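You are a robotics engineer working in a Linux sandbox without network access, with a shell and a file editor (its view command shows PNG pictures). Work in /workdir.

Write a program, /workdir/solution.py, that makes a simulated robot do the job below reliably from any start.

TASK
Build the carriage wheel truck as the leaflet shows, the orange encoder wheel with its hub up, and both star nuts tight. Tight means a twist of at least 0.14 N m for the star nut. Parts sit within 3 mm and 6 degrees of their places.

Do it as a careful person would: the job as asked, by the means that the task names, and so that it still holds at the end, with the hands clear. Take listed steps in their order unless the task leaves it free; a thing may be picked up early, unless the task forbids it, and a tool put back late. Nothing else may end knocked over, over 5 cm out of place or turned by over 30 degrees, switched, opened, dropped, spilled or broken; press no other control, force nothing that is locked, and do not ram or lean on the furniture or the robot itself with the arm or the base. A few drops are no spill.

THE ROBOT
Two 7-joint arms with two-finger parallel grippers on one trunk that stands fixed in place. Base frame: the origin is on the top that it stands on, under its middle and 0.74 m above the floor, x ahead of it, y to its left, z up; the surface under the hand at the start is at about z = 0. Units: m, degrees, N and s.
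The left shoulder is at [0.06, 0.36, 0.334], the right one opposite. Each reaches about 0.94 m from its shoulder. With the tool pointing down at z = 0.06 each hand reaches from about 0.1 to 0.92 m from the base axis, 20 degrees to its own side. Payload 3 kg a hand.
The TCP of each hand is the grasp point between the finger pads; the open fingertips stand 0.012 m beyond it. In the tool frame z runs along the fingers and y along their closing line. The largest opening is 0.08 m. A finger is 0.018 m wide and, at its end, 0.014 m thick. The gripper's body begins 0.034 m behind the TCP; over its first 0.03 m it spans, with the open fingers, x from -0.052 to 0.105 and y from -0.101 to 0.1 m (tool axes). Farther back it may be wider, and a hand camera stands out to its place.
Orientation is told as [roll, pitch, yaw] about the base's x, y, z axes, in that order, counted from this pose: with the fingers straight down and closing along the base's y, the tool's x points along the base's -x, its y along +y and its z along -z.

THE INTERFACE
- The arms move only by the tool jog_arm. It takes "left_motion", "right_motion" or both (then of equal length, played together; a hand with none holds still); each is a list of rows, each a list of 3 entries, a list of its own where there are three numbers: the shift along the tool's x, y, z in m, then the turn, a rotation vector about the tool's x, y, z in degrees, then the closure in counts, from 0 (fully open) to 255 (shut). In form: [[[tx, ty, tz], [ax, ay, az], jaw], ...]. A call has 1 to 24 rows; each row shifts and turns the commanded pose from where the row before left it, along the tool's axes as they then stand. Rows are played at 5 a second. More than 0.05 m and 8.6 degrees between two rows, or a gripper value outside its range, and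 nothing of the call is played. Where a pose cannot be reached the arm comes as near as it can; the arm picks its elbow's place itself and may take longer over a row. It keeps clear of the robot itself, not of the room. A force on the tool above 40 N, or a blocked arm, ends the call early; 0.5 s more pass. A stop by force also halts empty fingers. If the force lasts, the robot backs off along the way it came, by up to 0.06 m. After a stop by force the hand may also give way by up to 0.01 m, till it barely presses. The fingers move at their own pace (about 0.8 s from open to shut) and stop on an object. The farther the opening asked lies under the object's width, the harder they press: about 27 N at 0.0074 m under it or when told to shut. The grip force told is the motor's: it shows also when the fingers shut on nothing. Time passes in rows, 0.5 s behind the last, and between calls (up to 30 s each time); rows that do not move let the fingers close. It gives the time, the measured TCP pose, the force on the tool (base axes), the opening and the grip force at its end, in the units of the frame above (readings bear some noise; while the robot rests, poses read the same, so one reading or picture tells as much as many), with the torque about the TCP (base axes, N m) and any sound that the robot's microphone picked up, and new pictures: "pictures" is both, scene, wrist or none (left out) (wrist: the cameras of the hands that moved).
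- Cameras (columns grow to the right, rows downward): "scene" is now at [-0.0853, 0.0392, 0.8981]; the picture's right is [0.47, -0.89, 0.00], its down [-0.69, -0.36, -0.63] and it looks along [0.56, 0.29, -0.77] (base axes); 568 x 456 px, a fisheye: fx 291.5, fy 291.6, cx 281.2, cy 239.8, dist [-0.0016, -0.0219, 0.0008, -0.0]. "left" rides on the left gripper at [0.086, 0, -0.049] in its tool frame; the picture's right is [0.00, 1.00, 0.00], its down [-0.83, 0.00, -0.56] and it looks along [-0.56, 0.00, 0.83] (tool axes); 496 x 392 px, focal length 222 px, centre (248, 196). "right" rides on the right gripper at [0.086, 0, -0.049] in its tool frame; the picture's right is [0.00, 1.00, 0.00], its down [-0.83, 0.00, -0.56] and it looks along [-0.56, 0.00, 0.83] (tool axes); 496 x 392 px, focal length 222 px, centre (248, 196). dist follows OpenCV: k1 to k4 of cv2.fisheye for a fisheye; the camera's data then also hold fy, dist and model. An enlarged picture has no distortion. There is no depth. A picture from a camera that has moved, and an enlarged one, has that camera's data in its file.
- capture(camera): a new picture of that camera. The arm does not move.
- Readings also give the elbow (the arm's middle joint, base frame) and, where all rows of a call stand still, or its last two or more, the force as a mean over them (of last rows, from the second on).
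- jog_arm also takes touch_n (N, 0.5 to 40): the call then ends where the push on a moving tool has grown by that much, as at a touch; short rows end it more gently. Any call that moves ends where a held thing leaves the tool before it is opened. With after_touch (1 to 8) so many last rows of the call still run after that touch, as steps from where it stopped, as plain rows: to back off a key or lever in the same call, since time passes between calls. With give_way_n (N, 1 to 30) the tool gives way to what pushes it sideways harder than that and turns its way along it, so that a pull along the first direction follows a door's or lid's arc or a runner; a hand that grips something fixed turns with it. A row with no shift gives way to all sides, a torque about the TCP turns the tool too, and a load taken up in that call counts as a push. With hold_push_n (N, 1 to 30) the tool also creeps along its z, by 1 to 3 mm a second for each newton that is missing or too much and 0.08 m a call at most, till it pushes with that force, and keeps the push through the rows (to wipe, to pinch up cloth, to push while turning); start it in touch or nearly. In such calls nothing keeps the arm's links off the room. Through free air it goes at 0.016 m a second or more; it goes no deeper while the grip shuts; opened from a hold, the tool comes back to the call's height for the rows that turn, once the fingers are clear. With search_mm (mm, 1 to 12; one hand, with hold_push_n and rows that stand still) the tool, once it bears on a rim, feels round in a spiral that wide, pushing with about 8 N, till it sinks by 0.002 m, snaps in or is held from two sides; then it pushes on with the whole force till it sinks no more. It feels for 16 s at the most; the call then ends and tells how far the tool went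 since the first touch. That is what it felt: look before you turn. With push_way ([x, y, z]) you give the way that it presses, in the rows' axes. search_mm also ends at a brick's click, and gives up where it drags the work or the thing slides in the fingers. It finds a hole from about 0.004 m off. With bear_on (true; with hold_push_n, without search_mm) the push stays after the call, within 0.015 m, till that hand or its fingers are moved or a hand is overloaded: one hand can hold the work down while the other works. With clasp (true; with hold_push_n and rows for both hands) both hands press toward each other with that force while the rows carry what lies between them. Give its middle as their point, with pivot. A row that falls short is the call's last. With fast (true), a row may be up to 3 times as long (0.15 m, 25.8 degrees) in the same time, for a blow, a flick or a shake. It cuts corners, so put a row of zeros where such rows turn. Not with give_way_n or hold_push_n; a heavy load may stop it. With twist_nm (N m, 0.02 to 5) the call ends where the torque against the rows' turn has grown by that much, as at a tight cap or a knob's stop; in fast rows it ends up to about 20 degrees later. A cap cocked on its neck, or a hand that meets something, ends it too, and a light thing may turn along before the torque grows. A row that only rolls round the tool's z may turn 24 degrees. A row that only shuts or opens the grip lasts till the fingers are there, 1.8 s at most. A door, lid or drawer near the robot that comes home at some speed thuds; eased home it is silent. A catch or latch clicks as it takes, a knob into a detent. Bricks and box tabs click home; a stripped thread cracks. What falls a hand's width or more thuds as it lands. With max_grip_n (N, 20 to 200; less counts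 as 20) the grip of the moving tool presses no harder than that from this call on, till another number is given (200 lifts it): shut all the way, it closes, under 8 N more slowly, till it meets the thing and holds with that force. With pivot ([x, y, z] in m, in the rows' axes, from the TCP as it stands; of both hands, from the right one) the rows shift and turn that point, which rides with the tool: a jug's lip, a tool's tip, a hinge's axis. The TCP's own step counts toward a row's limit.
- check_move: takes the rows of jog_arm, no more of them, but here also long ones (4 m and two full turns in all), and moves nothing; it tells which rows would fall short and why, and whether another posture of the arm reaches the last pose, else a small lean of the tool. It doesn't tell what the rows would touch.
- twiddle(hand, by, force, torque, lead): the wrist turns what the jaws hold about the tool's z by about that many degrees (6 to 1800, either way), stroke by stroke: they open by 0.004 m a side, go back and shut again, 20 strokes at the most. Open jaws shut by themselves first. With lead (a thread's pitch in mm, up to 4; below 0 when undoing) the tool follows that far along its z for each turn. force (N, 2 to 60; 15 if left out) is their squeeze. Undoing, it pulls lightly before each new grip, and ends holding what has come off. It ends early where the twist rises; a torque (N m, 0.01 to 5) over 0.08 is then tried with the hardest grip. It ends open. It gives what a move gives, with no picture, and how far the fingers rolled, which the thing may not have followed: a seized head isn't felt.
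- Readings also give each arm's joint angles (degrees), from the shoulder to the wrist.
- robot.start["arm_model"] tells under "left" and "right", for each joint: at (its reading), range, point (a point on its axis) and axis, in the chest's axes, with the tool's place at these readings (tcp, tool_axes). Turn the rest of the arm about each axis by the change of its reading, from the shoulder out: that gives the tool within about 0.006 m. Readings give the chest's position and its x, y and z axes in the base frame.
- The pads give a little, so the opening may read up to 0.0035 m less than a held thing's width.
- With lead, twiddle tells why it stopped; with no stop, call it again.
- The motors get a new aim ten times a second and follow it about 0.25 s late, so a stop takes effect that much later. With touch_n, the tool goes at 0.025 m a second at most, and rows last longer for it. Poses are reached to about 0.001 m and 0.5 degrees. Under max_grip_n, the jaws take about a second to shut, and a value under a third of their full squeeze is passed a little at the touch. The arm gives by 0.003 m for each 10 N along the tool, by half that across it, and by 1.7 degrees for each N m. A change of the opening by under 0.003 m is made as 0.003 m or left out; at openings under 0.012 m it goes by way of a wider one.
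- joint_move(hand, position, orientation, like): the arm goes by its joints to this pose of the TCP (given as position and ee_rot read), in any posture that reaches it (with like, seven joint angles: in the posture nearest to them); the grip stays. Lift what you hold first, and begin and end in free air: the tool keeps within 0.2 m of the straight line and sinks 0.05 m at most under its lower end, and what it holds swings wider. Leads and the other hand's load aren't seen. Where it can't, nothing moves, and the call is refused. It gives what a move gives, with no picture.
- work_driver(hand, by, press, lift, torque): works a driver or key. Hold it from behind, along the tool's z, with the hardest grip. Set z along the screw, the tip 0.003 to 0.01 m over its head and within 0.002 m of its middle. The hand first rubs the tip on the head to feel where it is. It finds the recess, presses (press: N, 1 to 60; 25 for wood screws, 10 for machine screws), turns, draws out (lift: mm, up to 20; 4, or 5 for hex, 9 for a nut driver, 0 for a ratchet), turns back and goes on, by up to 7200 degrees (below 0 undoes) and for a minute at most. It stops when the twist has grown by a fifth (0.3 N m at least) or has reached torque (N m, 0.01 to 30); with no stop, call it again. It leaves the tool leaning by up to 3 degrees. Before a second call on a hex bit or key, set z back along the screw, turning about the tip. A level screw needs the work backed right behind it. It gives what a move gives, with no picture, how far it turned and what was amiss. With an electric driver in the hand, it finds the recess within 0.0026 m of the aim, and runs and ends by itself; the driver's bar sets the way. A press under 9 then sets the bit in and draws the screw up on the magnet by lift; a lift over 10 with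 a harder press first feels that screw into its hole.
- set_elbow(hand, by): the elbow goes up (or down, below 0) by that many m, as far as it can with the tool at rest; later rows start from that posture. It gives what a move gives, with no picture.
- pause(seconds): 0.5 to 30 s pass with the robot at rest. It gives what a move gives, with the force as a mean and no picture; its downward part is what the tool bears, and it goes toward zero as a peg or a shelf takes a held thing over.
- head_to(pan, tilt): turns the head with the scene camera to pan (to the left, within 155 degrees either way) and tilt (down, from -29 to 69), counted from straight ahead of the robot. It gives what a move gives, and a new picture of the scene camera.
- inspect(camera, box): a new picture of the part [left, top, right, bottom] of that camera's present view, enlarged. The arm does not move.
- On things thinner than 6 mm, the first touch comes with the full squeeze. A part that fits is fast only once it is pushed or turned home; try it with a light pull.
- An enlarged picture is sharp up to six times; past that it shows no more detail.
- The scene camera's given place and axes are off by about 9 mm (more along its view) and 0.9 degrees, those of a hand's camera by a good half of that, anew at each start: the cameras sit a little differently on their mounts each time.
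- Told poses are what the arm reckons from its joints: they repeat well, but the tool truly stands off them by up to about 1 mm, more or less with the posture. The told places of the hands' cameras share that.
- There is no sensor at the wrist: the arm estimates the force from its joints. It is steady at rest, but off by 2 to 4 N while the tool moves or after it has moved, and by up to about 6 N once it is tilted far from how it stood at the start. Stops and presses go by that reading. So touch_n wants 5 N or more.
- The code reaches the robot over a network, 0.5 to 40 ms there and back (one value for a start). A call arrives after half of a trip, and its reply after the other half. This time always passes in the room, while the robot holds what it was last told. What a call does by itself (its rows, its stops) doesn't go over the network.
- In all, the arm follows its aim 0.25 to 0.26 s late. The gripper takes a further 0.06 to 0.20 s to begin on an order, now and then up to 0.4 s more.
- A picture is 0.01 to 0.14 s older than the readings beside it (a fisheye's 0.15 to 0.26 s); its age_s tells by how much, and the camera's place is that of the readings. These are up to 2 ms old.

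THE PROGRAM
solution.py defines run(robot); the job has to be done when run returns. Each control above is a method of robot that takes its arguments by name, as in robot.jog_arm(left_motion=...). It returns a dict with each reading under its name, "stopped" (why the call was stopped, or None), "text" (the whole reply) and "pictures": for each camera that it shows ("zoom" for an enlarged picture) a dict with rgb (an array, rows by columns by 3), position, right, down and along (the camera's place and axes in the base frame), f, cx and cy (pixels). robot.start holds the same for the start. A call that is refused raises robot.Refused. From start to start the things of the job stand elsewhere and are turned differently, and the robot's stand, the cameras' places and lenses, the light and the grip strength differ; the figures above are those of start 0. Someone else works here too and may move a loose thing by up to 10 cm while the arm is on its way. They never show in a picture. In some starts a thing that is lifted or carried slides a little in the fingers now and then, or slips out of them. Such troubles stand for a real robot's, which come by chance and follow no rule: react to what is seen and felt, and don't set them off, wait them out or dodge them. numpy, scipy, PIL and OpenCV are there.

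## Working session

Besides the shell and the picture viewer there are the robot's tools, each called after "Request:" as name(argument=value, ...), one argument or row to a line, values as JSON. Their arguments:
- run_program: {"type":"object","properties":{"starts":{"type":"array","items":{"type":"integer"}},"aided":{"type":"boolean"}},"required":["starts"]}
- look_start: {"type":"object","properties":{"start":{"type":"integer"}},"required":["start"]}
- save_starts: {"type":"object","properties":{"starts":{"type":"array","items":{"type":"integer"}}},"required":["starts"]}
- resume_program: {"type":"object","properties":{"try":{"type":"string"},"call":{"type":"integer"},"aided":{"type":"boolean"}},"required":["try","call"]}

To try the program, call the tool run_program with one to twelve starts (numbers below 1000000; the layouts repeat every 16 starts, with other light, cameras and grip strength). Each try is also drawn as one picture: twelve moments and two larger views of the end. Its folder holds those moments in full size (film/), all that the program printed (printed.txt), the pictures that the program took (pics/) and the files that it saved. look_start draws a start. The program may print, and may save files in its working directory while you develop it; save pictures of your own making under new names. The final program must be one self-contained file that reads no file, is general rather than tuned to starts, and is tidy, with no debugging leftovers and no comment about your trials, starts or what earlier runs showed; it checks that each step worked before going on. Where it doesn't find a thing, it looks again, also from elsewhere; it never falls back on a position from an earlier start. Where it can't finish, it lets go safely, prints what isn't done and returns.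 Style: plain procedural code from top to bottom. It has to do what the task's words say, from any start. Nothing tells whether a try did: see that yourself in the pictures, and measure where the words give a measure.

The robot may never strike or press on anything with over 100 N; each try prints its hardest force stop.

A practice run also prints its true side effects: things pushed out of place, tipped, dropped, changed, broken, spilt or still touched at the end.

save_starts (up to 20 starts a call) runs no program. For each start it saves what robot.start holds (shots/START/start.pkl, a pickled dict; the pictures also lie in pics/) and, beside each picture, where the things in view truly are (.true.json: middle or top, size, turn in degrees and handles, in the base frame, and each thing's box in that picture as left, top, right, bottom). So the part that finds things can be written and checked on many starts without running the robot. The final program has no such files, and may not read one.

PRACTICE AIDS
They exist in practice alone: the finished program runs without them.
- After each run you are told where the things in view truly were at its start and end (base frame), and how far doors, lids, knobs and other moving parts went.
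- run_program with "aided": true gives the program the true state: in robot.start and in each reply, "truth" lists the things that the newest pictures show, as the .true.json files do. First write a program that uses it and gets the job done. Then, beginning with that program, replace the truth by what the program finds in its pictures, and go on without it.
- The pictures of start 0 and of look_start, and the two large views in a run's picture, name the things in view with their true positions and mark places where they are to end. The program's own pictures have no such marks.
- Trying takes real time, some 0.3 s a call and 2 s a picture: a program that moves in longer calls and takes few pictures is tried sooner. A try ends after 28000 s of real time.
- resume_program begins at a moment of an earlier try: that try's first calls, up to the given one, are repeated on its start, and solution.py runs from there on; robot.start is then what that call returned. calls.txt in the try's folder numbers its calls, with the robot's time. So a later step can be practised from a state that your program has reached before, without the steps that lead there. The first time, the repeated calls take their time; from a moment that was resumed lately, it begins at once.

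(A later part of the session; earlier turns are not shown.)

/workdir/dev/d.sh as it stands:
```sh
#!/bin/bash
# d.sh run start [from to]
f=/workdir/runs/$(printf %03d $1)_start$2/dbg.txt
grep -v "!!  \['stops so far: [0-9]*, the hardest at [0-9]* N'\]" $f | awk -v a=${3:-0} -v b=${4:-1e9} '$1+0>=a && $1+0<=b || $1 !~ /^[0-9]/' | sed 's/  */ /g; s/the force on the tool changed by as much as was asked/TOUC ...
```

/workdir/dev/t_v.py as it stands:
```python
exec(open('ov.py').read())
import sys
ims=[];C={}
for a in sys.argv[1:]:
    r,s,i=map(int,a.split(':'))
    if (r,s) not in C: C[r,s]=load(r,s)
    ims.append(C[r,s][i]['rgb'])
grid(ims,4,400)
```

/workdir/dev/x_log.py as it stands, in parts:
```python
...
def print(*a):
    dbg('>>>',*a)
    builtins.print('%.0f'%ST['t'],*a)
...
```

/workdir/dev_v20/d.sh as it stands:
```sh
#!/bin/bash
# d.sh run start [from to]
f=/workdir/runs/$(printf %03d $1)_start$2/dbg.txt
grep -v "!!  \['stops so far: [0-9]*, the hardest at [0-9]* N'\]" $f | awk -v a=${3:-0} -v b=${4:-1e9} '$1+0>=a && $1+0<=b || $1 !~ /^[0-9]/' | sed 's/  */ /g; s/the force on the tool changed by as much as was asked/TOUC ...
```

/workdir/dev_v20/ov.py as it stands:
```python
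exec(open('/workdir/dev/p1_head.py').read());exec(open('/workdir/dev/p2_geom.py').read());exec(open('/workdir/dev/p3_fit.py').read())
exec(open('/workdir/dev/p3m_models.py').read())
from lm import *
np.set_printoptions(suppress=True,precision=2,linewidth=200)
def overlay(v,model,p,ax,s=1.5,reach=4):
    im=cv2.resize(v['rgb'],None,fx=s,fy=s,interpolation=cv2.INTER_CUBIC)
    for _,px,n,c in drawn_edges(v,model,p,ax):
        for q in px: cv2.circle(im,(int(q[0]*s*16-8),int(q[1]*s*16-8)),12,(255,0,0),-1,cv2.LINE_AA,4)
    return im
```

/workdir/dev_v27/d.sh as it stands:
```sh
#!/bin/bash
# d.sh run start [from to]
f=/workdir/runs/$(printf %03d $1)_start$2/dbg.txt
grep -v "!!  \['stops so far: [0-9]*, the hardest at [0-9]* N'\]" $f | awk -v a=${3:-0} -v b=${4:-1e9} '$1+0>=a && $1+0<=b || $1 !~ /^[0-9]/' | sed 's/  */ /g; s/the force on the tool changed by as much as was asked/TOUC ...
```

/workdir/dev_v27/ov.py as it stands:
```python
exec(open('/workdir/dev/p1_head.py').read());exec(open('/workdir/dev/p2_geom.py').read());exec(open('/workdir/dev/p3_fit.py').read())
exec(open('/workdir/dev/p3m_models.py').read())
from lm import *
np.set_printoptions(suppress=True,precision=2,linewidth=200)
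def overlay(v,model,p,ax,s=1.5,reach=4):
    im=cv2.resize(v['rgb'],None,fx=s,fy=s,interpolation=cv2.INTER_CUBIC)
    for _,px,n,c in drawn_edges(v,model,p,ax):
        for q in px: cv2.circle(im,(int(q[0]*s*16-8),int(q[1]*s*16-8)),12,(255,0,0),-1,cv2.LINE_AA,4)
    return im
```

View /workdir/pics/m.png

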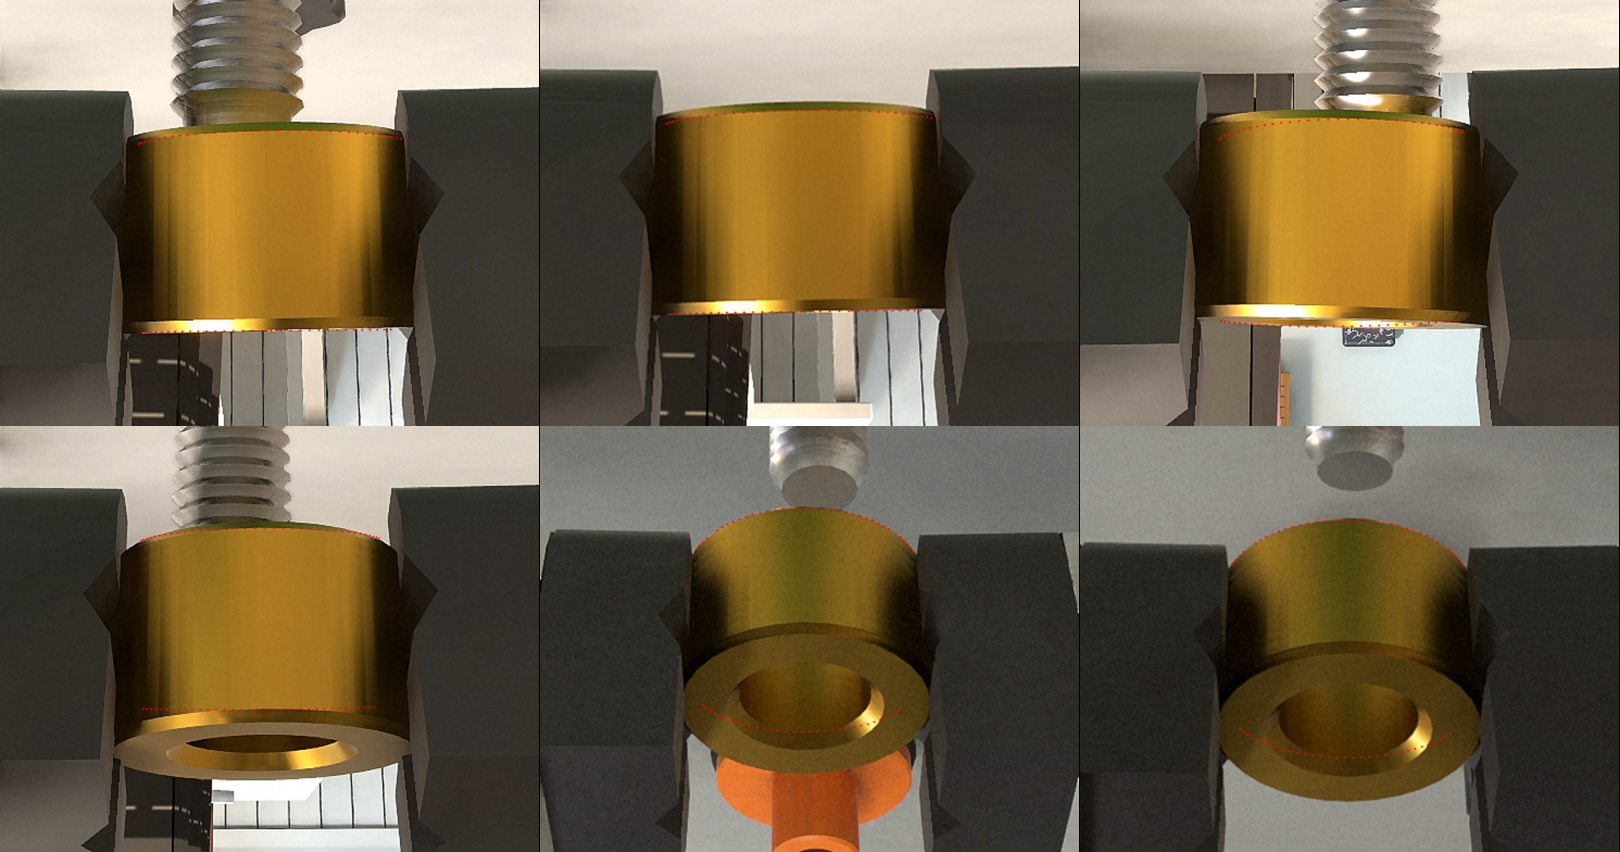

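```bash
cd /workdir/dev; grep -h "slipped" ../runs/0{26,27,28,29,30,31}_start*/printed.txt | awk '{print $4}' | sort | uniq -c; grep -n "slipped" ../runs/031_start*/printed.txt; W=190 ./d.sh 31 51 340 520 | grep -v "aim\|goto" | head -50; ls ../runs/031_start51 ../runs/031_start51/pics | head -40
```

```text
      4 bar
      2 encoder
      3 nut
     24 spacer
     17 wheel
../runs/031_start48/printed.txt:1:90 Trouble: the spacer has slipped out of the fingers.
../runs/031_start49/printed.txt:2:192 Trouble: the wheel has slipped out of the fingers.
../runs/031_start51/printed.txt:2:358 Trouble: the wheel has slipped out of the fingers.
../runs/031_start57/printed.txt:1:267 Trouble: the spacer has slipped out of the fingers.
../runs/031_start58/printed.txt:2:715 Trouble: the nut has slipped out of the fingers.
 344.3 #381 stock 73 whe(373,-140)3.3 nut(245,-97)2.2 spa(495,-23)3.7
 344.3 #382 part True wheel [ 368.92 -143.11 -0.13] -0.2 v74 sh 1.00
 347.2 #386 part True wheel [ 369.13 -143.01 -0.12] -0.2 v75 sh 0.95
 353.7 #392 held True [ 0.29 0.03 13.88] lean -0.8 skew 0.00 w 0.0513 v76 sh 0.98
 355.4 #395 put_on right ('wheel', -1)
 355.4 #395 thread_on right ('wheel', -1)
 357.0 #397 !! ['heard: thud', 'row 6 (right hand): the held thing left the tool; the commanded pose is now the measured one'] [('[263.6 17.5 119.4 y90.2 l-0.4]', 0.0, [-0.5, -1.4, 0.1])]
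 358.0 #398 >>> Trouble: the wheel has slipped out of the fingers.
 358.0 #398 recover
 360.3 #400 fill ('wheel', -1)
 360.3 #400 find_lost ('wheel', -1)
 360.3 #400 look_down right
 362.5 #405 stock 78 whe(234,59)1.2 nut(328,122)2.6 nut(237,-87)2.0 spa(497,-18)3.7 spa(328,306)3.6
 362.5 #405 pick ('wheel', -1)
 362.5 #405 look_about
 362.5 #405 study ('wheel', '')
 377.0 #413 studied wheel [465.4 421.69 -0.13] up [-0. 0. 1.] False v79 0.95 1.00 1.00 0.72 0.70
 377.0 #413 study ('wheel', '')
 383.1 #417 studied wheel [234.18 58.92 14. ] up [0. 0. 1.] False v80 0.09 0.14 0.29 0.31 0.20
 388.1 #422 plate left [175.35 135.77 0.73] 130.31 v81 sh 0.94 0.94
 392.9 #426 stock 82 nut(327,122)2.7
 392.9 #427 part False wheel [234.18 58.92 14. ] 0.0 v83 sh 0.08
 392.9 #427 look_about
 398.4 #432 stock 84 whe(470,422)4.2
 398.4 #433 part True wheel [465.04 421.28 0.26] -0.0 v85 sh 0.92
 401.7 #437 part True wheel [464.71 421.81 0.34] -0.0 v86 sh 1.00
 409.9 #445 held True [ 0.38 -0.06 13.44] lean -0.5 skew 0.00 w 0.0513 v87 sh 0.98
 411.6 #448 put_on left ('wheel', -1)
 411.6 #448 thread_on left ('wheel', -1)
 415.5 #452 held True [ 0.67 -0.05 13.6 ] lean -0.6 skew 0.01 w 0.0508 v88 sh 0.92
 417.3 #455 held True [ 0.66 -0.06 13.6 ] lean -0.6 skew 0.01 w 0.0508 v89 sh 0.91
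 417.3 #456 stays True [ 0.46 -0.24 -0.24] v90 sh 0.88
 422.0 #461 lowered [227.4 74.3 83.9 y-89.6 l-0.4] to 84.3
 423.0 #463 held True [ 1.06 -0.07 13.62] lean -0.9 skew 0.02 w 0.0504 v91 sh 0.92
 425.6 #464 lowered [227.5 74.5 46.8 y-89.6 l-0.4] to 47.0
 425.6 #464 let_go left
 430.8 #471 plate left [175.05 135.69 0.76] 130.33 v92 sh 0.83 0.83
 430.8 #472 seat wheel -0.30 v93 sh 0.92
 430.8 #472 fill ('wheel', 1)
 430.8 #472 pick ('wheel', 1)
 430.8 #472 survey
 439.4 #482 stock 93 enc(150,-184)1.6 nut(324,125)2.7 nut(229,-90)2.5 spa(494,-13)3.3 spa(321,310)3.2 bar(432,258)2.6
 439.4 #482 look_about
 448.3 #483 look_down left
 451.8 #488 stock 95 nut(144,255)1.4 spa(327,313)3.4 bar(438,258)4.1
 463.6 #492 look_down right
 467.7 #497 stock 97 nut(189,-505)1.5
 467.7 #497 look_down right
 472.7 #502 stock 99 enc(150,-187)1.4 nut(231,-96)1.7 spa(498,-20)3.8 spa(483,-26)1.1
 485.8 #506 look_down left
../runs/031_start51:
calls.txt
dbg.txt
film
film.png
log.pkl
pics
printed.txt
solution.py

../runs/031_start51/pics:
000_left.json
000_left.png
000_right.json
000_right.png
000_scene.json
000_scene.png
009_scene.json
009_scene.png
010_zoom.json
010_zoom.png
011_zoom.json
011_zoom.png
012_zoom.json
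012_zoom.png
013_zoom.json
013_zoom.png
014_zoom.json
014_zoom.png
015_zoom.json
015_zoom.png
020_zoom.json
020_zoom.png
021_zoom.json
021_zoom.png
022_zoom.json
022_zoom.png
027_zoom.json
027_zoom.png
031_zoom.json
```

```bash
cd /workdir/dev; W=170 ./d.sh 31 58 | grep -n "v13[0-9]\|Trouble" | head -30; W=170 ./d.sh 31 56 | grep "v9[2-9]\|v10[0-3]\|stock 9"
```

```text
231: 488.1 #530 >>> Trouble: the nut is not to be seen.
269: 715.0 #674 >>> Trouble: the nut has slipped out of the fingers.
280: 723.7 #685 studied nut [350.3 267.29 0.01] up [0. 0. 1.] False v131 0.71 0.77 0.64 0.71 0.56
282: 732.1 #690 plate left [333.2 97.52 0.23] 172.68 v132 sh 0.62 0.62
285: 735.2 #695 part True nut [350.07 268.38 -0.45] 46.8 v134 sh 0.64
286: 738.7 #699 part False nut [350.07 268.38 -0.45] 46.8 v135 sh 0.44
287: 738.7 #699 >>> Trouble: the nut is no longer there.
293: 744.9 #707 plate left [333.59 97.62 0.2 ] 172.63 v136 sh 0.63 0.63
296: 747.8 #712 part True nut [351.33 268.67 -0.52] 46.6 v138 sh 0.60
297: 751.6 #716 part False nut [351.33 268.67 -0.52] 46.6 v139 sh 0.37
298: 751.6 #716 >>> Trouble: the nut is no longer there.
353: 884.4 #862 >>> Trouble: the nut has slid too far in the fingers.
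371: 909.0 #890 >>> Trouble: the nut is no longer there.
390: 950.4 #928 >>> Trouble: the nut has slid too far in the fingers.
411: 977.7 #956 >>> Trouble: no nut was found in reach.
427:1010.3 #986 >>> Trouble: the nut is no longer there.
444:1044.5 #1020 >>> Trouble: the nut has slid too far in the fingers.
462:1075.2 #1046 >>> Trouble: the nut is no longer there.
 428.2 #483 plate right [300.24 100.43 0.09] 89.94 v92 sh 0.47 0.47
 428.2 #484 seat encoder 0.83 v93 sh 0.82
 433.8 #489 stock 94 nut(189,119)2.5
 433.8 #490 part True bar [ 89.48 150.92 0.06] 85.0 v95 sh 0.51
 437.3 #494 part True bar [ 88.95 146.54 0.24] 84.9 v96 sh 0.49
 455.6 #514 held True [-0.53 -0.04 13.58] lean -0.2 skew 0.22 w 0.0257 v97 sh 0.49
 460.2 #521 held True [-0.37 -0.06 13.82] lean -0.4 skew 0.21 w 0.0257 v98 sh 0.45
 462.0 #524 held True [-0.26 -0.05 13.79] lean -0.5 skew 0.19 w 0.0257 v99 sh 0.41
 462.0 #525 stays True [0. 0.31 0.1 ] v100 sh 0.58
 469.0 #533 held True [-0.07 -0.05 13.69] lean -1.0 skew 0.09 w 0.0257 v101 sh 0.43
 471.4 #536 held True [ 0.05 -0.04 13.62] lean -1.0 skew 0.10 w 0.0257 v102 sh 0.47
 473.2 #539 held True [ 0.18 -0.03 13.56] lean -1.1 skew 0.06 w 0.0257 v103 sh 0.48
```

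```bash
cd /workdir/dev; python3 t_v.py 31:51:77 31:51:78 31:51:80 31:51:82 31:58:130 31:58:131 31:58:134 31:58:135 31:56:94 31:56:95 31:56:96 31:56:97 29:37:159 29:37:163 29:37:169 29:37:174;  W=170 ./d.sh 31 56 400 434; W=170 ./d.sh 31 56 | grep -n "bar(" | head
```

```text
 402.7 #453 part True encoder [423.07 -10.3 0.21] -0.0 v86 sh 1.00
 402.7 #453 aim [ 0.13 0.5 -0.41]
 407.0 #457 held True [ 0.3 -0.03 25.94] lean -0.0 skew 0.00 w 0.0152 v87 sh 0.97
 408.7 #460 put_on right ('encoder', 0)
 408.7 #460 thread_on right ('encoder', 0)
 411.5 #462 goto right [300.1 100.7 55.3 y92.5 l-0.0] of 21 checks 81 elbows [[10, 28, 65], [24, -27, 59]]
 412.6 #464 held True [ 0.37 -0.04 26. ] lean -0.2 skew 0.00 w 0.0152 v88 sh 0.97
 414.4 #467 held True [ 0.37 -0.03 25.97] lean -0.2 skew -0.00 w 0.0152 v89 sh 0.90
 414.4 #468 stays True [-0. 0.03 0.26] v90 sh 0.68
 418.2 #472 aim [0.02 0.13 0.69]
 419.3 #473 lowered [300.0 100.9 80.0 y92.6 l-0.1] to 80.0
 420.3 #475 held True [ 0.34 -0.03 25.99] lean -0.2 skew -0.00 w 0.0152 v91 sh 0.87
 422.3 #476 lowered [300.0 100.5 55.3 y92.6 l-0.1] to 55.3
 422.3 #476 let_go right
 427.2 #481 goto right [247.5 99.5 135.0 y180.0 l0.0] of 60 checks 83 elbows [[10, 28, 65], [28, -30, 57]]
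 428.2 #483 plate right [300.24 100.43 0.09] 89.94 v92 sh 0.47 0.47
 428.2 #484 seat encoder 0.83 v93 sh 0.82
 428.2 #484 fill ('bar', 0)
 428.2 #484 pick ('bar', 0)
 428.2 #484 look_about
 432.8 #487 goto right [83.0 166.0 14.0 y85.0 l0.0] of 3 checks 84 elbows [[10, 28, 65], [18, -20, 59]]
 433.8 #489 stock 94 nut(189,119)2.5
 433.8 #490 part True bar [ 89.48 150.92 0.06] 85.0 v95 sh 0.51
2: 12.6 #13 stock -1 enc(425,31)1.7 whe(414,231)4.2 whe(355,-157)3.9 nut(228,-37)2.4 nut(187,156)2.3 spa(330,363)3.4 spa(229,401)3.4 spa(367,-23)3.0 spa(187,19)2.7 bar(83,1
94: 183.0 #206 stock 40 enc(424,30)1.7 whe(353,-158)3.9 nut(228,-35)2.4 nut(188,156)2.4 spa(330,363)3.5 spa(229,401)3.3 bar(83,166)2.4
435:1020.9 #1195 stock 191 nut(240,-77)3.1 bar(378,-220)3.9
```

View /workdir/pics/m.png

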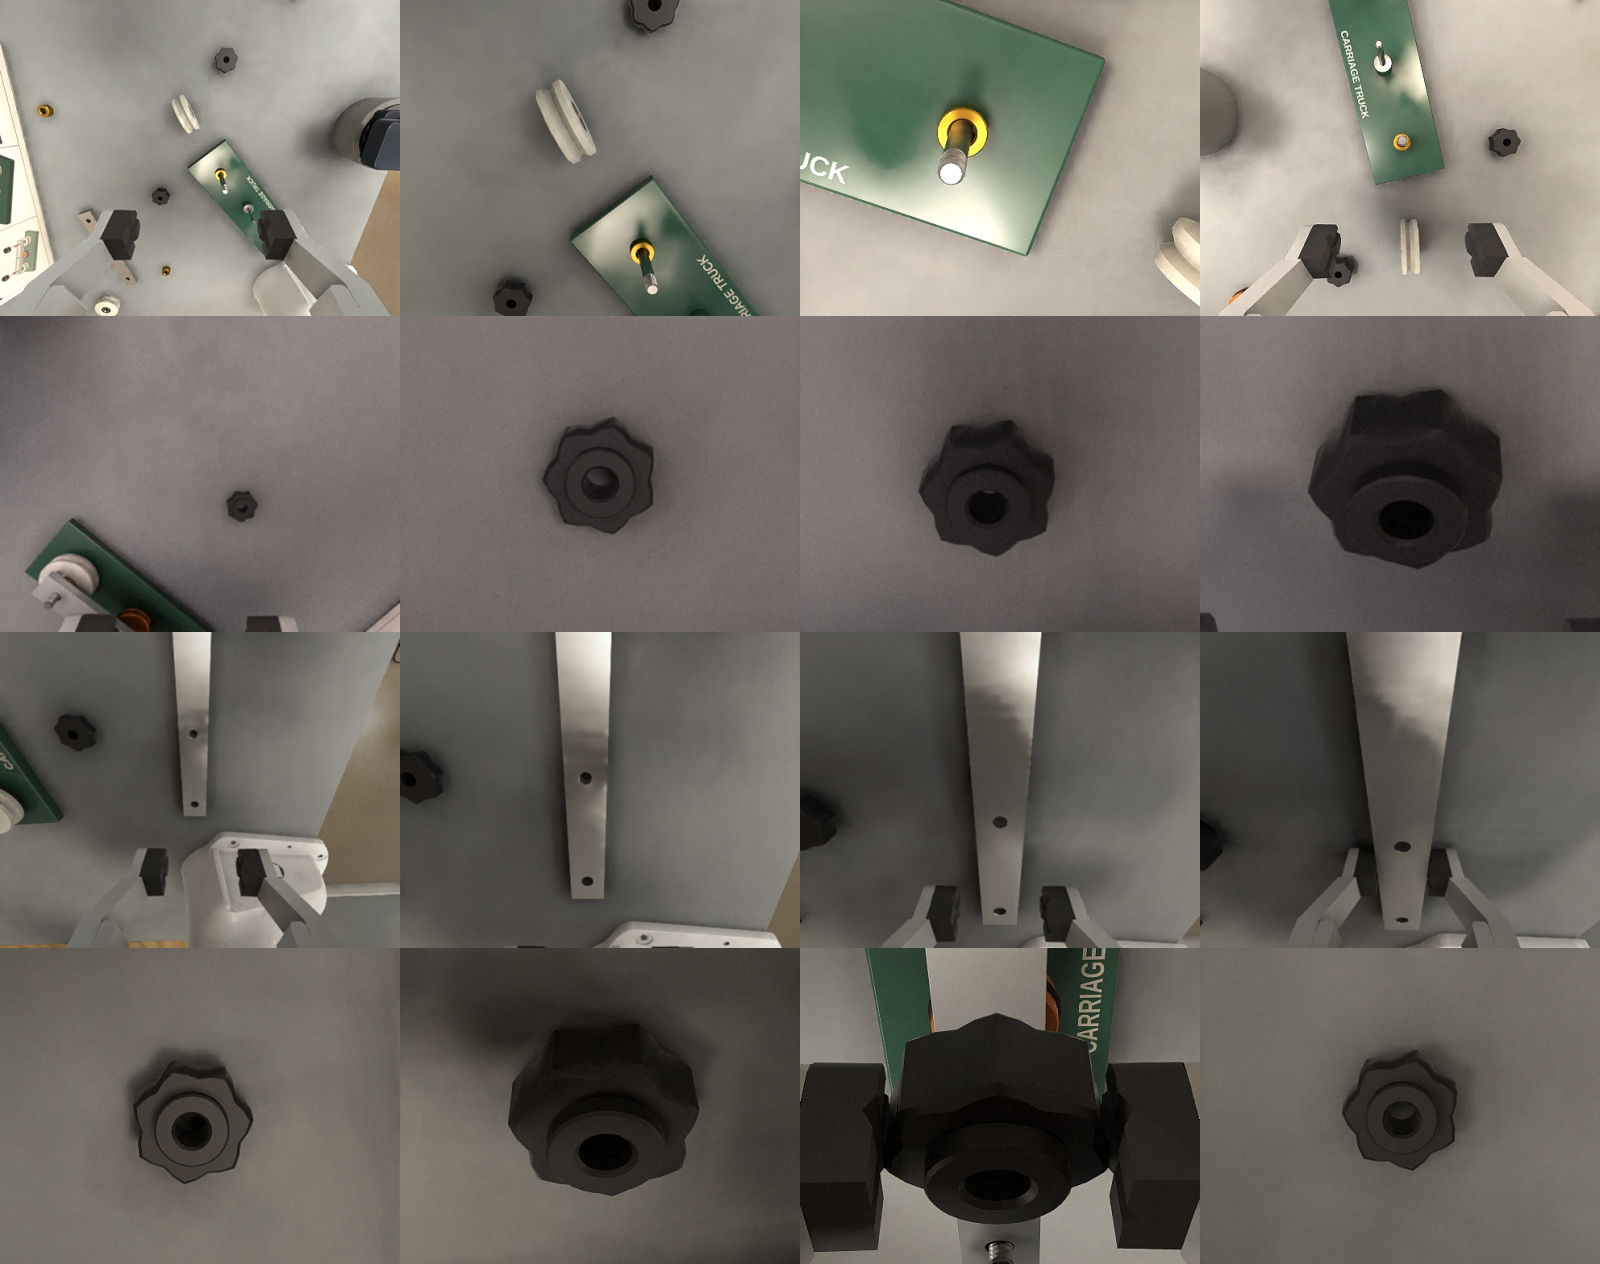

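```bash
cd /workdir/dev; cat > t_st.py <<'E'
import re,glob,numpy as np,collections
H=collections.defaultdict(list);P=collections.defaultdict(list)
for f in sorted(glob.glob('/workdir/runs/03[1]_start*/dbg.txt')+glob.glob('/workdir/runs/02[4-8]_start*/dbg.txt')):
    kind=None;tag=f.split('/')[3].replace('_start',':')
    for l in open(f):
        m=re.search(r"pick \('(\w+)'",l)
        if m: kind=m.group(1)
        m=re.search(r"held (True|False) \[(.*?)\] lean (\S+).* v(\d+) sh (.*)",l)
        if m:
            sh=list(map(float,m.group(5).split()))
            H[kind].append((max(sh),len(sh),float(m.group(3)),tag+':'+m.group(4),sh))
        m=re.search(r"part (True|False) (\w+) .* v(\d+) sh (.*)",l)
        if m: P[m.group(2)].append((float(m.group(4).split()[-1]),tag+':'+m.group(3)))
for k,v in H.items():
    s=np.array([x[0] for x in v]);print('held',k,len(s),np.percentile(s,[1,3,10,25,50]).round(2),'wide',sum(x[1]>1 for x in v))
    print('   wide:',' '.join('%s%s l%.0f'%(x[3],x[4],x[2]) for x in v if x[1]>1)[:1500])
for k,v in P.items():
    s=np.array([x[0] for x in v]);print('part',k,len(s),np.percentile(s,[1,3,10,25,50]).round(2))
print(sorted(P['bar'])[:20])
E
python3 t_st.py; cat x_res.py
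```

```text
held spacer 407 [0.45 0.51 0.66 0.95 1.  ] wide 33
   wide: 025:35:64[0.74, 0.53] l46 027:40:26[0.36, 0.32] l15 027:40:93[0.44, 0.43] l30 027:45:87[0.68, 1.0] l-5 027:45:91[0.43, 0.97] l-12 031:49:22[0.45, 1.0] l-5 031:49:26[0.18, 0.94] l-14 031:50:12[0.41, 1.0] l-6 031:50:16[0.13, 0.97] l-31 031:51:12[0.72, 1.0] l-4 031:51:16[0.05, 0.66] l-26 031:51:20[0.39, 0.86] l-21 031:51:24[0.2, 0.52] l-28 031:51:28[0.25, 0.55] l-23 031:51:32[0.45, 0.5] l-27 031:54:22[0.32, 0.97] l-7 031:54:26[0.27, 0.94] l-15 031:54:28[0.58, 0.58] l-16 031:54:31[0.34, 0.33] l-16 031:54:32[0.25, 0.43] l-9 031:54:44[0.0, 0.98] l-7 031:54:47[0.74, 0.88] l-10 031:54:51[0.09, 0.82] l-20 031:54:53[0.4, 0.64] l-18 031:54:56[0.44, 0.62] l-15 031:54:58[0.0, 0.91] l-12 031:54:92[0.59, 0.66] l-9 031:54:111[0.62, 0.67] l-9 031:54:142[0.41, 0.94] l-5 031:54:146[0.42, 0.8] l-9 031:55:67[0.66, 0.64] l30 031:56:76[0.63, 0.6] l30 031:58:19[0.02, 1.0] l0
held wheel 176 [0.73 0.79 0.83 0.88 0.91] wide 0
   wide: 
held encoder 69 [0.84 0.85 0.87 0.94 0.96] wide 1
   wide: 031:53:73[0.24, 0.97] l1
held bar 159 [0.41 0.42 0.43 0.46 0.49] wide 0
   wide: 
held nut 198 [0.38 0.4  0.45 0.55 0.82] wide 12
   wide: 031:52:137[0.31, 0.47] l45 031:52:148[0.37, 0.52] l39 031:52:176[0.46, 0.68] l30 031:58:144[0.4, 0.36] l0 031:58:145[0.48, 0.49] l0 031:58:156[0.39, 0.34] l0 031:58:175[0.36, 0.37] l0 031:58:176[0.42, 0.49] l-23 031:58:177[0.38, 0.41] l-3 031:58:193[0.33, 0.46] l-8 031:58:194[0.29, 0.34] l-8 031:59:131[0.33, 0.83] l7
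part spacer 192 [0.   0.   0.79 0.92 0.96]
part wheel 146 [0.02 0.13 0.3  0.44 0.91]
part encoder 37 [0.21 0.56 0.94 0.98 1.  ]
part bar 51 [0.5  0.72 0.97 0.99 1.  ]
part nut 551 [0.4  0.58 0.66 0.74 0.8 ]
[(0.49, '031:56:96'), (0.51, '031:56:95'), (0.92, '025:35:91'), (0.93, '031:58:81'), (0.95, '031:54:167'), (0.97, '027:45:123'), (0.97, '031:49:105'), (0.98, '025:41:93'), (0.98, '027:34:90'), (0.98, '027:34:91'), (0.98, '031:52:85'), (0.99, '027:38:100'), (0.99, '027:40:123'), (0.99, '027:40:124'), (0.99, '031:48:100'), (0.99, '031:49:108'), (0.99, '031:50:96'), (0.99, '031:52:81'), (0.99, '031:57:99'), (0.99, '031:59:80')]
_sv=survey
def survey(robot):
    if not ST.get('res'):
        ST['res']=1
        for s in WORLD['seats'][:FILLED]: s['filled']=True
        del WORLD['seats'][UPTO:]
    return _sv(robot)
_run2=run
def run(robot):
    if not all(h in (robot.start.get('pictures') or {}) for h in SIDE):
        robot.start['pictures']={h:robot.capture(camera=h)['pictures'][h] for h in SIDE}
    _run2(robot)
```

```bash
cd /workdir/dev; for s in 50 51; do W=170 ./d.sh 31 $s 20 135 | grep -v "goto\|stock\|look_about"; echo; done | head -100; python3 t_v.py 31:50:10 31:50:11 31:50:12 31:50:16 31:51:10 31:51:11 31:51:12 31:51:16 31:49:20 31:49:21 31:49:22 31:49:26 31:54:20 31:54:21 31:54:22 31:54:26
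```

```text
 24.5 #19 calibrated right [ 5.48 -7.16 -6.08] [-0.06 0.38 0.5 ] v2 sh 
 29.8 #27 plate right [281.45 6.32 0.43] 88.61 v4 sh 0.91 0.91
 29.8 #27 fill ('spacer', -1)
 29.8 #27 pick ('spacer', -1)
 38.1 #33 part True spacer [318.25 190.88 -0.26] -2.3 v6 sh 0.89
 41.4 #37 part True spacer [318.85 190.77 0.54] -2.4 v7 sh 1.00
 44.9 #41 aim [ 0.25 -0.07 -0.14]
 49.4 #45 held True [ 0.93 -0.11 14.1 ] lean 0.1 skew -0.00 w 0.016 v8 sh 1.00
 51.2 #48 put_on right ('spacer', -1)
 51.2 #48 thread_on right ('spacer', -1)
 54.2 #52 held True [ 0.99 -0.1 14.05] lean 0.1 skew -0.00 w 0.016 v9 sh 1.00
 56.3 #55 held True [ 1.03 -0.11 14.04] lean 0.1 skew -0.00 w 0.016 v10 sh 1.00
 56.3 #56 stays True [-0.85 -0.15 0.08] v11 sh 0.61
 59.9 #60 aim [0.2 0.2 0.43]
 61.1 #61 !! ['row 3 (right hand): TOUCH'] [('[279.5 -72.4 89.1 y82.5 l0.1]', 0.016, [-0.1, 0.3, -0.7])]
 62.0 #62 lowered [279.7 -73.0 84.4 y82.5 l0.1] to 83.9
 63.0 #64 held True [ 1.93 -0.11 13.52] lean -6.3 skew 0.03 w 0.016 v12 sh 0.41 1.00
 68.6 #67 held True [ 1.99 -0.11 13.49] lean -6.2 skew 0.06 w 0.016 v13 sh 1.00
 70.4 #70 held True [ 1.92 -0.11 13.52] lean -6.3 skew 0.06 w 0.016 v14 sh 1.00
 70.4 #71 stays True [-1.67 -0.23 0.25] v15 sh 0.66
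 79.5 #81 aim [ 0.16 0.18 -0.48]
 80.5 #82 !! ['row 3 (right hand): TOUCH'] [('[279.8 -71.5 90.4 y82.6 l-6.1]', 0.016, [-0.1, 1.2, -0.6])]
 81.6 #83 !! ['row 2 (right hand): TOUCH'] [('[280.1 -71.6 87.2 y82.6 l-6.1]', 0.016, [-1.4, 0.1, -0.9])]
 82.7 #84 !! ['row 2 (right hand): TOUCH'] [('[280.1 -71.7 84.9 y82.6 l-6.1]', 0.016, [-0.4, 0.9, 0.5])]
 83.7 #85 !! ['row 1 (right hand): TOUCH'] [('[280.1 -71.6 84.5 y82.6 l-6.1]', 0.016, [-1.2, 1.0, -0.7])]
 83.7 #85 lowered [280.1 -71.6 84.5 y82.6 l-6.1] to 82.6
 84.7 #87 held True [ 1.81 0.24 12.56] lean -31.2 skew 0.01 w 0.016 v16 sh 0.13 0.97
 89.7 #90 held True [ 2.58 0.14 12.28] lean -29.9 skew 0.07 w 0.016 v17 sh 0.97
 92.2 #93 held True [ 2.74 -0.03 12.17] lean -30.2 skew 0.25 w 0.016 v18 sh 0.89
 92.2 #94 stays True [-2.35 0.1 0.44] v19 sh 0.81
 106.3 #110 aim [ 0.35 0.21 -0.35]
 107.4 #111 lowered [278.8 -78.0 81.4 y82.5 l-30.1] to 81.0
 108.5 #113 held True [ 2.96 -0.07 12.01] lean -30.2 skew 0.37 w 0.016 v20 sh 0.75
 110.8 #114 !! ['right hand out of reach, approached as far as the arm can: row 9 (row 9: joint 6 at its end (1 is at the shoulder); short by 0.005 m and 0.0 degrees)'] [
 111.8 #115 !! ['right hand out of reach, approached as far as the arm can: row 2 (row 2: joint 6 at its end (1 is at the shoulder); short by 0.005 m and 0.0 degrees)'] [
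 113.4 #117 lowered [279.7 -78.0 47.7 y82.6 l-29.6] to 47.0
 113.4 #117 let_go right
 122.4 #129 plate right [281.67 5.93 0.17] 88.64 v21 sh 0.85 0.85
 122.4 #130 seat spacer -0.17 v22 sh 0.79
 122.4 #130 fill ('spacer', 1)
 122.4 #130 pick ('spacer', 1)
 131.0 #136 part True spacer [181.61 18.84 -0.13] 3.5 v24 sh 0.94
 134.3 #140 part True spacer [181.83 18.81 0.31] 3.5 v25 sh 1.00
 134.3 #140 aim [-0.53 -0.11 -0.21]

 22.1 #19 calibrated left [-4.89 -1.43 7.6 ] [-0.32 -0.21 0.26] v2 sh 
 29.2 #27 plate left [174.96 135.92 0.78] 130.31 v4 sh 0.92 0.92
 29.2 #27 fill ('spacer', -1)
 29.2 #27 pick ('spacer', -1)
 37.9 #33 part True spacer [432.83 74.19 -0.03] 0.0 v6 sh 0.96
 41.2 #37 part True spacer [432.4 74.44 0.77] -0.0 v7 sh 0.94
 41.2 #37 aim [ 0.1 0.06 -0.97]
 45.6 #41 held True [ 0.82 -0.09 13.8 ] lean 0.2 skew -0.00 w 0.0166 v8 sh 1.00
 47.3 #44 put_on left ('spacer', -1)
 47.3 #44 thread_on left ('spacer', -1)
 50.3 #48 held True [ 0.77 -0.07 13.86] lean 0.1 skew -0.00 w 0.0166 v9 sh 1.00
 52.0 #51 held True [ 0.77 -0.07 13.85] lean 0.2 skew -0.00 w 0.0166 v10 sh 1.00
 52.0 #52 stays True [ 0.7 0.1 -0.09] v11 sh 0.91
 65.9 #68 aim [-0.29 0.07 -0.33]
 67.0 #69 lowered [226.4 74.2 83.8 y-89.5 l0.1] to 83.3
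 68.0 #71 held True [ 1.52 -0.04 13.65] lean -4.2 skew 0.01 w 0.0161 v12 sh 0.72 1.00
 73.0 #74 held True [ 1.49 -0.04 13.68] lean -4.1 skew 0.02 w 0.0161 v13 sh 1.00
 74.7 #77 held True [ 1.47 -0.04 13.71] lean -4.1 skew 0.02 w 0.0161 v14 sh 1.00
 74.7 #78 stays True [0.73 0.15 0.01] v15 sh 0.95
 88.5 #94 aim [ 0.13 -0.23 0.84]
 89.7 #95 !! ['row 3 (left hand): TOUCH'] [('[226.7 73.0 90.0 y-89.5 l-4.1]', 0.0161, [2.3, -0.9, 0.9])]
 90.7 #96 !! ['row 2 (left hand): TOUCH'] [('[226.7 73.0 88.4 y-89.5 l-4.1]', 0.0161, [3.4, -0.7, 1.7])]
 91.8 #97 !! ['row 2 (left hand): TOUCH'] [('[227.1 73.3 86.7 y-89.4 l-4.1]', 0.0161, [2.2, 0.3, 2.7])]
 92.5 #98 lowered [227.0 73.1 84.6 y-89.5 l-4.1] to 84.4
 93.5 #100 held True [ 0.57 0.56 13.4 ] lean -25.7 skew 0.08 w 0.0161 v16 sh 0.05 0.66
 98.3 #103 held True [ 0.68 0.6 13.34] lean -25.8 skew 0.05 w 0.0161 v17 sh 0.68
 100.6 #106 held True [ 0.74 0.64 13.28] lean -25.7 skew 0.06 w 0.0161 v18 sh 0.63
 100.6 #107 stays True [ 0.52 -0.11 -0.09] v19 sh 0.84
 112.7 #121 aim [-0.04 -0.21 0.23]
 113.8 #122 !! ['row 3 (left hand): TOUCH'] [('[225.6 81.4 88.1 y-89.9 l-25.6]', 0.0161, [2.5, -0.1, 2.1])]
 114.8 #123 !! ['row 2 (left hand): TOUCH'] [('[226.4 80.9 87.8 y-89.9 l-25.7]', 0.0161, [2.8, -0.1, 1.9])]
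 114.8 #123 lowered [226.4 80.9 87.8 y-89.9 l-25.7] to 82.3
 115.8 #125 held True [ 3.53 -0.07 10.74] lean -20.7 skew 0.09 w 0.0161 v20 sh 0.39 0.86
 121.2 #128 held True [ 3.53 -0.06 10.73] lean -20.7 skew 0.04 w 0.0161 v21 sh 0.94
 122.9 #131 held True [ 3.51 -0.06 10.74] lean -20.7 skew 0.02 w 0.0161 v22 sh 0.91
 122.9 #132 stays True [ 0.87 0.11 -0.06] v23 sh 0.90
```

View /workdir/pics/m.png

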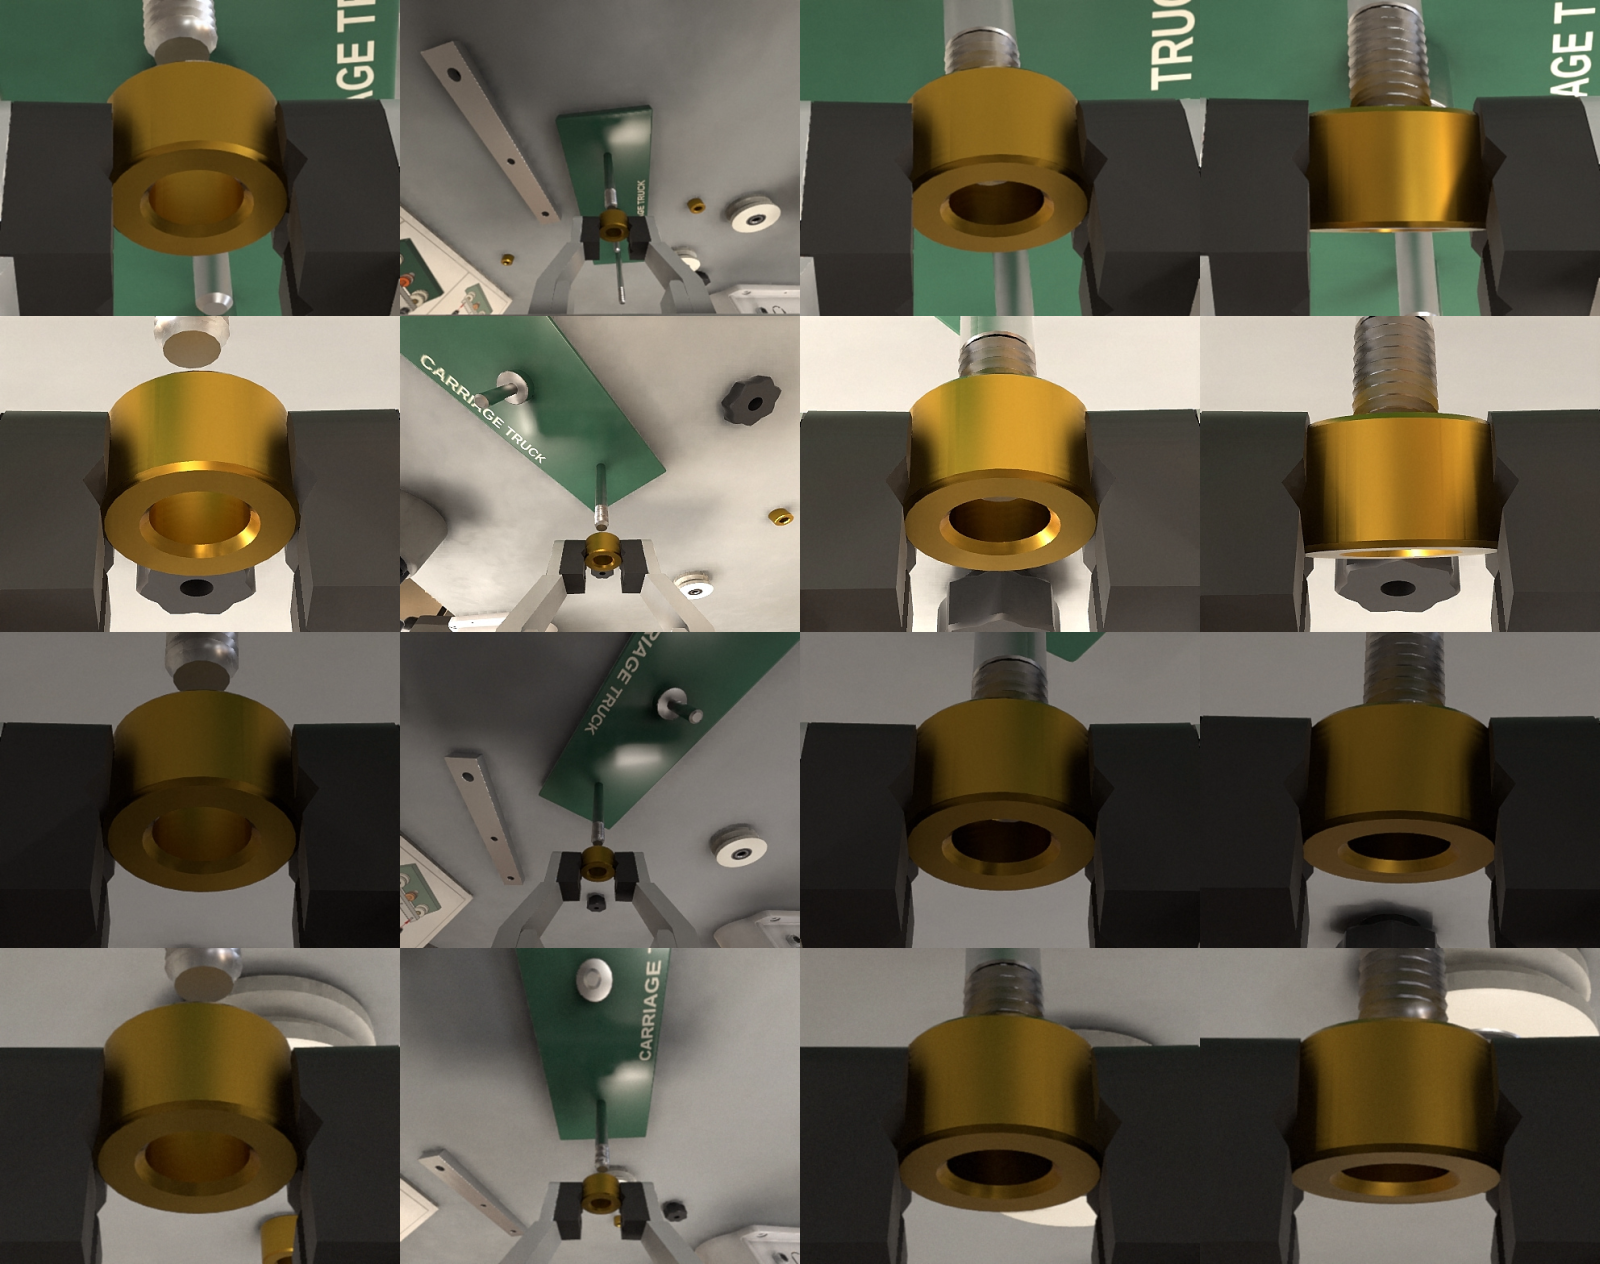

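```bash
cd /workdir/dev; cat > t_st2.py <<'E'
import re,glob,numpy as np,collections
R=collections.defaultdict(list)
for f in sorted(glob.glob('/workdir/runs/03[1]_start*/dbg.txt')+glob.glob('/workdir/runs/02[4-7]_start*/dbg.txt')):
    tag=f.split('/')[3].replace('_start',':');state=None
    for l in open(f):
        m=re.search(r"thread_on (\w+) \('(\w+)'",l)
        if m: hand,kind=m.groups();state=0;touch=0;last=None
        if state is None: continue
        m=re.search(r"held (True|False) \[(.*?)\] lean (\S+)",l)
        if m:
            cur=(np.array(m.group(2).split(),float),float(m.group(3)))
            if state==1: R[kind].append((tag,hand[0],round(last[1]),round(cur[1]-last[1],1),touch,last[0][0]));state=None
            last=cur
        if 'as much as was asked' in l: touch+=1
        if 'lowered' in l and state==0: state=1
for k,v in R.items():
    d=np.array([x[3] for x in v]);print(k,len(v),'neg',(d<-0.8).sum(),'pos',(d>0.8).sum(),'touch',sum(x[4]>0 for x in v))
    print('  ',[x for x in v if abs(x[3])>0.8 or (x[4] and k!='nut')])
v=R['spacer']
by=collections.defaultdict(list)
for x in v: by[x[0],x[1]].append((x[2],x[5],x[3]))
for k in by: print(k,by[k])
E
python3 t_st2.py | cut -c1-1500
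```

```text
spacer 83 neg 9 pos 0 touch 9
   [('027:34', 'l', 0, -1.0, 0, np.float64(0.62)), ('027:37', 'r', 0, -0.8, 1, np.float64(0.45)), ('027:38', 'r', 0, -0.4, 1, np.float64(0.31)), ('027:40', 'l', 30, -30.3, 2, np.float64(-8.08)), ('027:45', 'l', 0, -4.6, 0, np.float64(-0.3)), ('027:45', 'r', 0, 0.4, 1, np.float64(-0.3)), ('031:49', 'r', 0, -5.6, 0, np.float64(0.19)), ('031:50', 'r', 0, -6.4, 1, np.float64(1.03)), ('031:51', 'l', 0, -4.4, 0, np.float64(0.77)), ('031:54', 'r', 0, -7.3, 1, np.float64(1.21)), ('031:54', 'l', -9, 0.1, 1, np.float64(-6.08)), ('031:54', 'l', -10, 0.1, 1, np.float64(-5.42)), ('031:54', 'r', 0, -5.1, 1, np.float64(0.32)), ('031:57', 'r', 0, -1.0, 0, np.float64(0.63))]
wheel 39 neg 0 pos 0 touch 1
   [('027:38', 'l', -1, -0.1, 1, np.float64(0.66))]
encoder 17 neg 0 pos 0 touch 0
   []
bar 19 neg 0 pos 0 touch 3
   [('031:56', 'r', 0, -0.5, 2, np.float64(-0.26)), ('031:56', 'r', -3, -0.4, 2, np.float64(2.59)), ('031:56', 'r', -4, 0.0, 2, np.float64(3.69))]
nut 33 neg 1 pos 1 touch 31
   [('031:52', 'r', 35, -5.3, 2, np.float64(-7.63)), ('031:54', 'r', 1, 0.9, 1, np.float64(-0.21))]
('025:35', 'l') [(0, np.float64(0.34), 0.0), (30, np.float64(-8.35), 0.1), (-1, np.float64(0.32), -0.1), (46, np.float64(-12.4), 0.0)]
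('025:41', 'r') [(0, np.float64(0.08), -0.1), (0, np.float64(-0.22), -0.0)]
('025:41', 'l') [(0, np.float64(0.68), -0.1), (29, np.float64(-8.2), 0.7)]
('027:34', 'l') [(0, np.float64(0.79), 0.0), (0, np.float64(0.62), -1.0), (0, np.float64(0.19), 0.0), (0, np.float64(0.34), -0.3)]
('027:36', 'r') [(0, np.float64(0.46), -0.1), (15, np.float64(-4.43), -0.2)]
('027:37', 'r') [(0, np.float64(0.45), -0.8), (-1, np.float64(0.32), -0.1)]
('027:38', 'r') [(0, np.float64(0.27), -0.1), (0, np.float64(0.46), -0.1), (0, np.float64(0.31), -0.4), (0, np.float64(0.39), -0.4)]
('027:39', 'l') [(0, np.float64(0.04), -0.7)]
('027:39', 'r') [(0, np.float64(1.0), 0.1)]
('027:40', 'l') [(0, np.float64(0.04), -0.3), (30, np.float64(-8.08), -30.3), (-1, np.float64(-0.2), -0.1)]
('027:40', 'r') [(30, np.float64(-8.46), -0.3)]
('027:42', 'l') [(-1, np.float64(0.35), 0.0), (-1, np.float64(0.11), 0.0)]
('027:42', 'r') [(0, np.float64(-0.51), 0.1)]
('027:45', 'r') [(0, np.float64(0.51), 0.0), (0, np.float64(0.28), -0.6), (0, np.float64(-0.3), 0.4)]
('027:45', 'l') [(0, np.float64(-0.3), -4.6)]
('031:48', 'l') [(0, np.float64(0.48), -0.1), (15, np.float64(-3.26), 0.0)]
('031:48', 'r') [(-1, np.float64(0.19), 0.1), (1, np.float64(0.78), -0.7)]
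('031:49', 'r') [(15, np.float64(-3.57), 0.1), (0, np.float64(0.19), -5.6), (0, np.float64(0.5), 0.0)]
('031:49', 'l') [(0, np.float64(-0.65), 0.0)]
('031:50', 'r') [(0, np.float64(1.03), -6.4), (1, np.float64(0.41), 0.0)]
('031:50', 'l') [(0, np.float64(0.51), 0.0), (0, np.float64(0.23), -0.3)]
('031:51', 'l') [(0, np.float64(0.77), -4.4)]
('031:51', 'r') [(15, np.float64(-0.18), 0.1), (0, np.float64(0.36), 0.0)]
('031:52', 'l') [(0, np.float64(0.41), 0.1), (15, np.float64(-3.73), -0.1), (15, np.float64(-2.52), 0.0)]
('031:52', 'r') [(1, np.float64(0.05), 0.1)]
('031:53', 'r') [(0, np.float64(0.3), 0.0), (0, np.float64(0.59), -0.1), (0, np.float64(0.03), -0.1), (0, np.float64(-0.29), 0.0)]
('031:54', 'r') [(0, np.float64(0.04), -0.2), (0, np.float64(1.21), -7.3), (-12, np.float64(3.96), -0.4), (0, np.float64(0.32), -5.1)]
('031:54', 'l') [(-9, np.float64(-6.08), 0.1), (-10, np.float64(-5.42), 0.1), (0, np.float64(0.97), -0.7)]
('031:55', 'l') [(0, np.float64(0.17), 0.1), (15, np.float64(-3.14), -0.3), (29, np.float64(-7.6), 0.7)]
('031:55', 'r') [(0, np.float64(0.24), -0.2)]
('031:56', 'l') [(0, np.float64(0.18), 0.1), (0, np.float64(0.68), 0.0)]
('031:56', 'r') [(0, np.float64(-0.32), -0.2), (30, np.float64(-8.15), 0.0)]
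('031:57', 'r') [(0, np.float64(0.63), -1.0), (0, np.float64(-0.02), 0.0), (0, np.float64(0.63), 0.0)]
('031:57', 'l') [(0, np.float64(0.46), 0.0)]
('031:58', 'l') [(0, np.float64(0.51), 0.0), (0, np.float64(-0.14), 0.0)]
('031:58', 'r') [(0, np.float64(0.04), 0.0), (0, np.float64(0.56), 0.1)]
('031:59', 'l') [(0, np.float64(0.15), -0.1), (0, np.float64(0.52), 0.0)]
('031:59', 'r') [(-1, np.float64(0.99), 0.0), (46, np.float64(-11.85), -0.1)]
```

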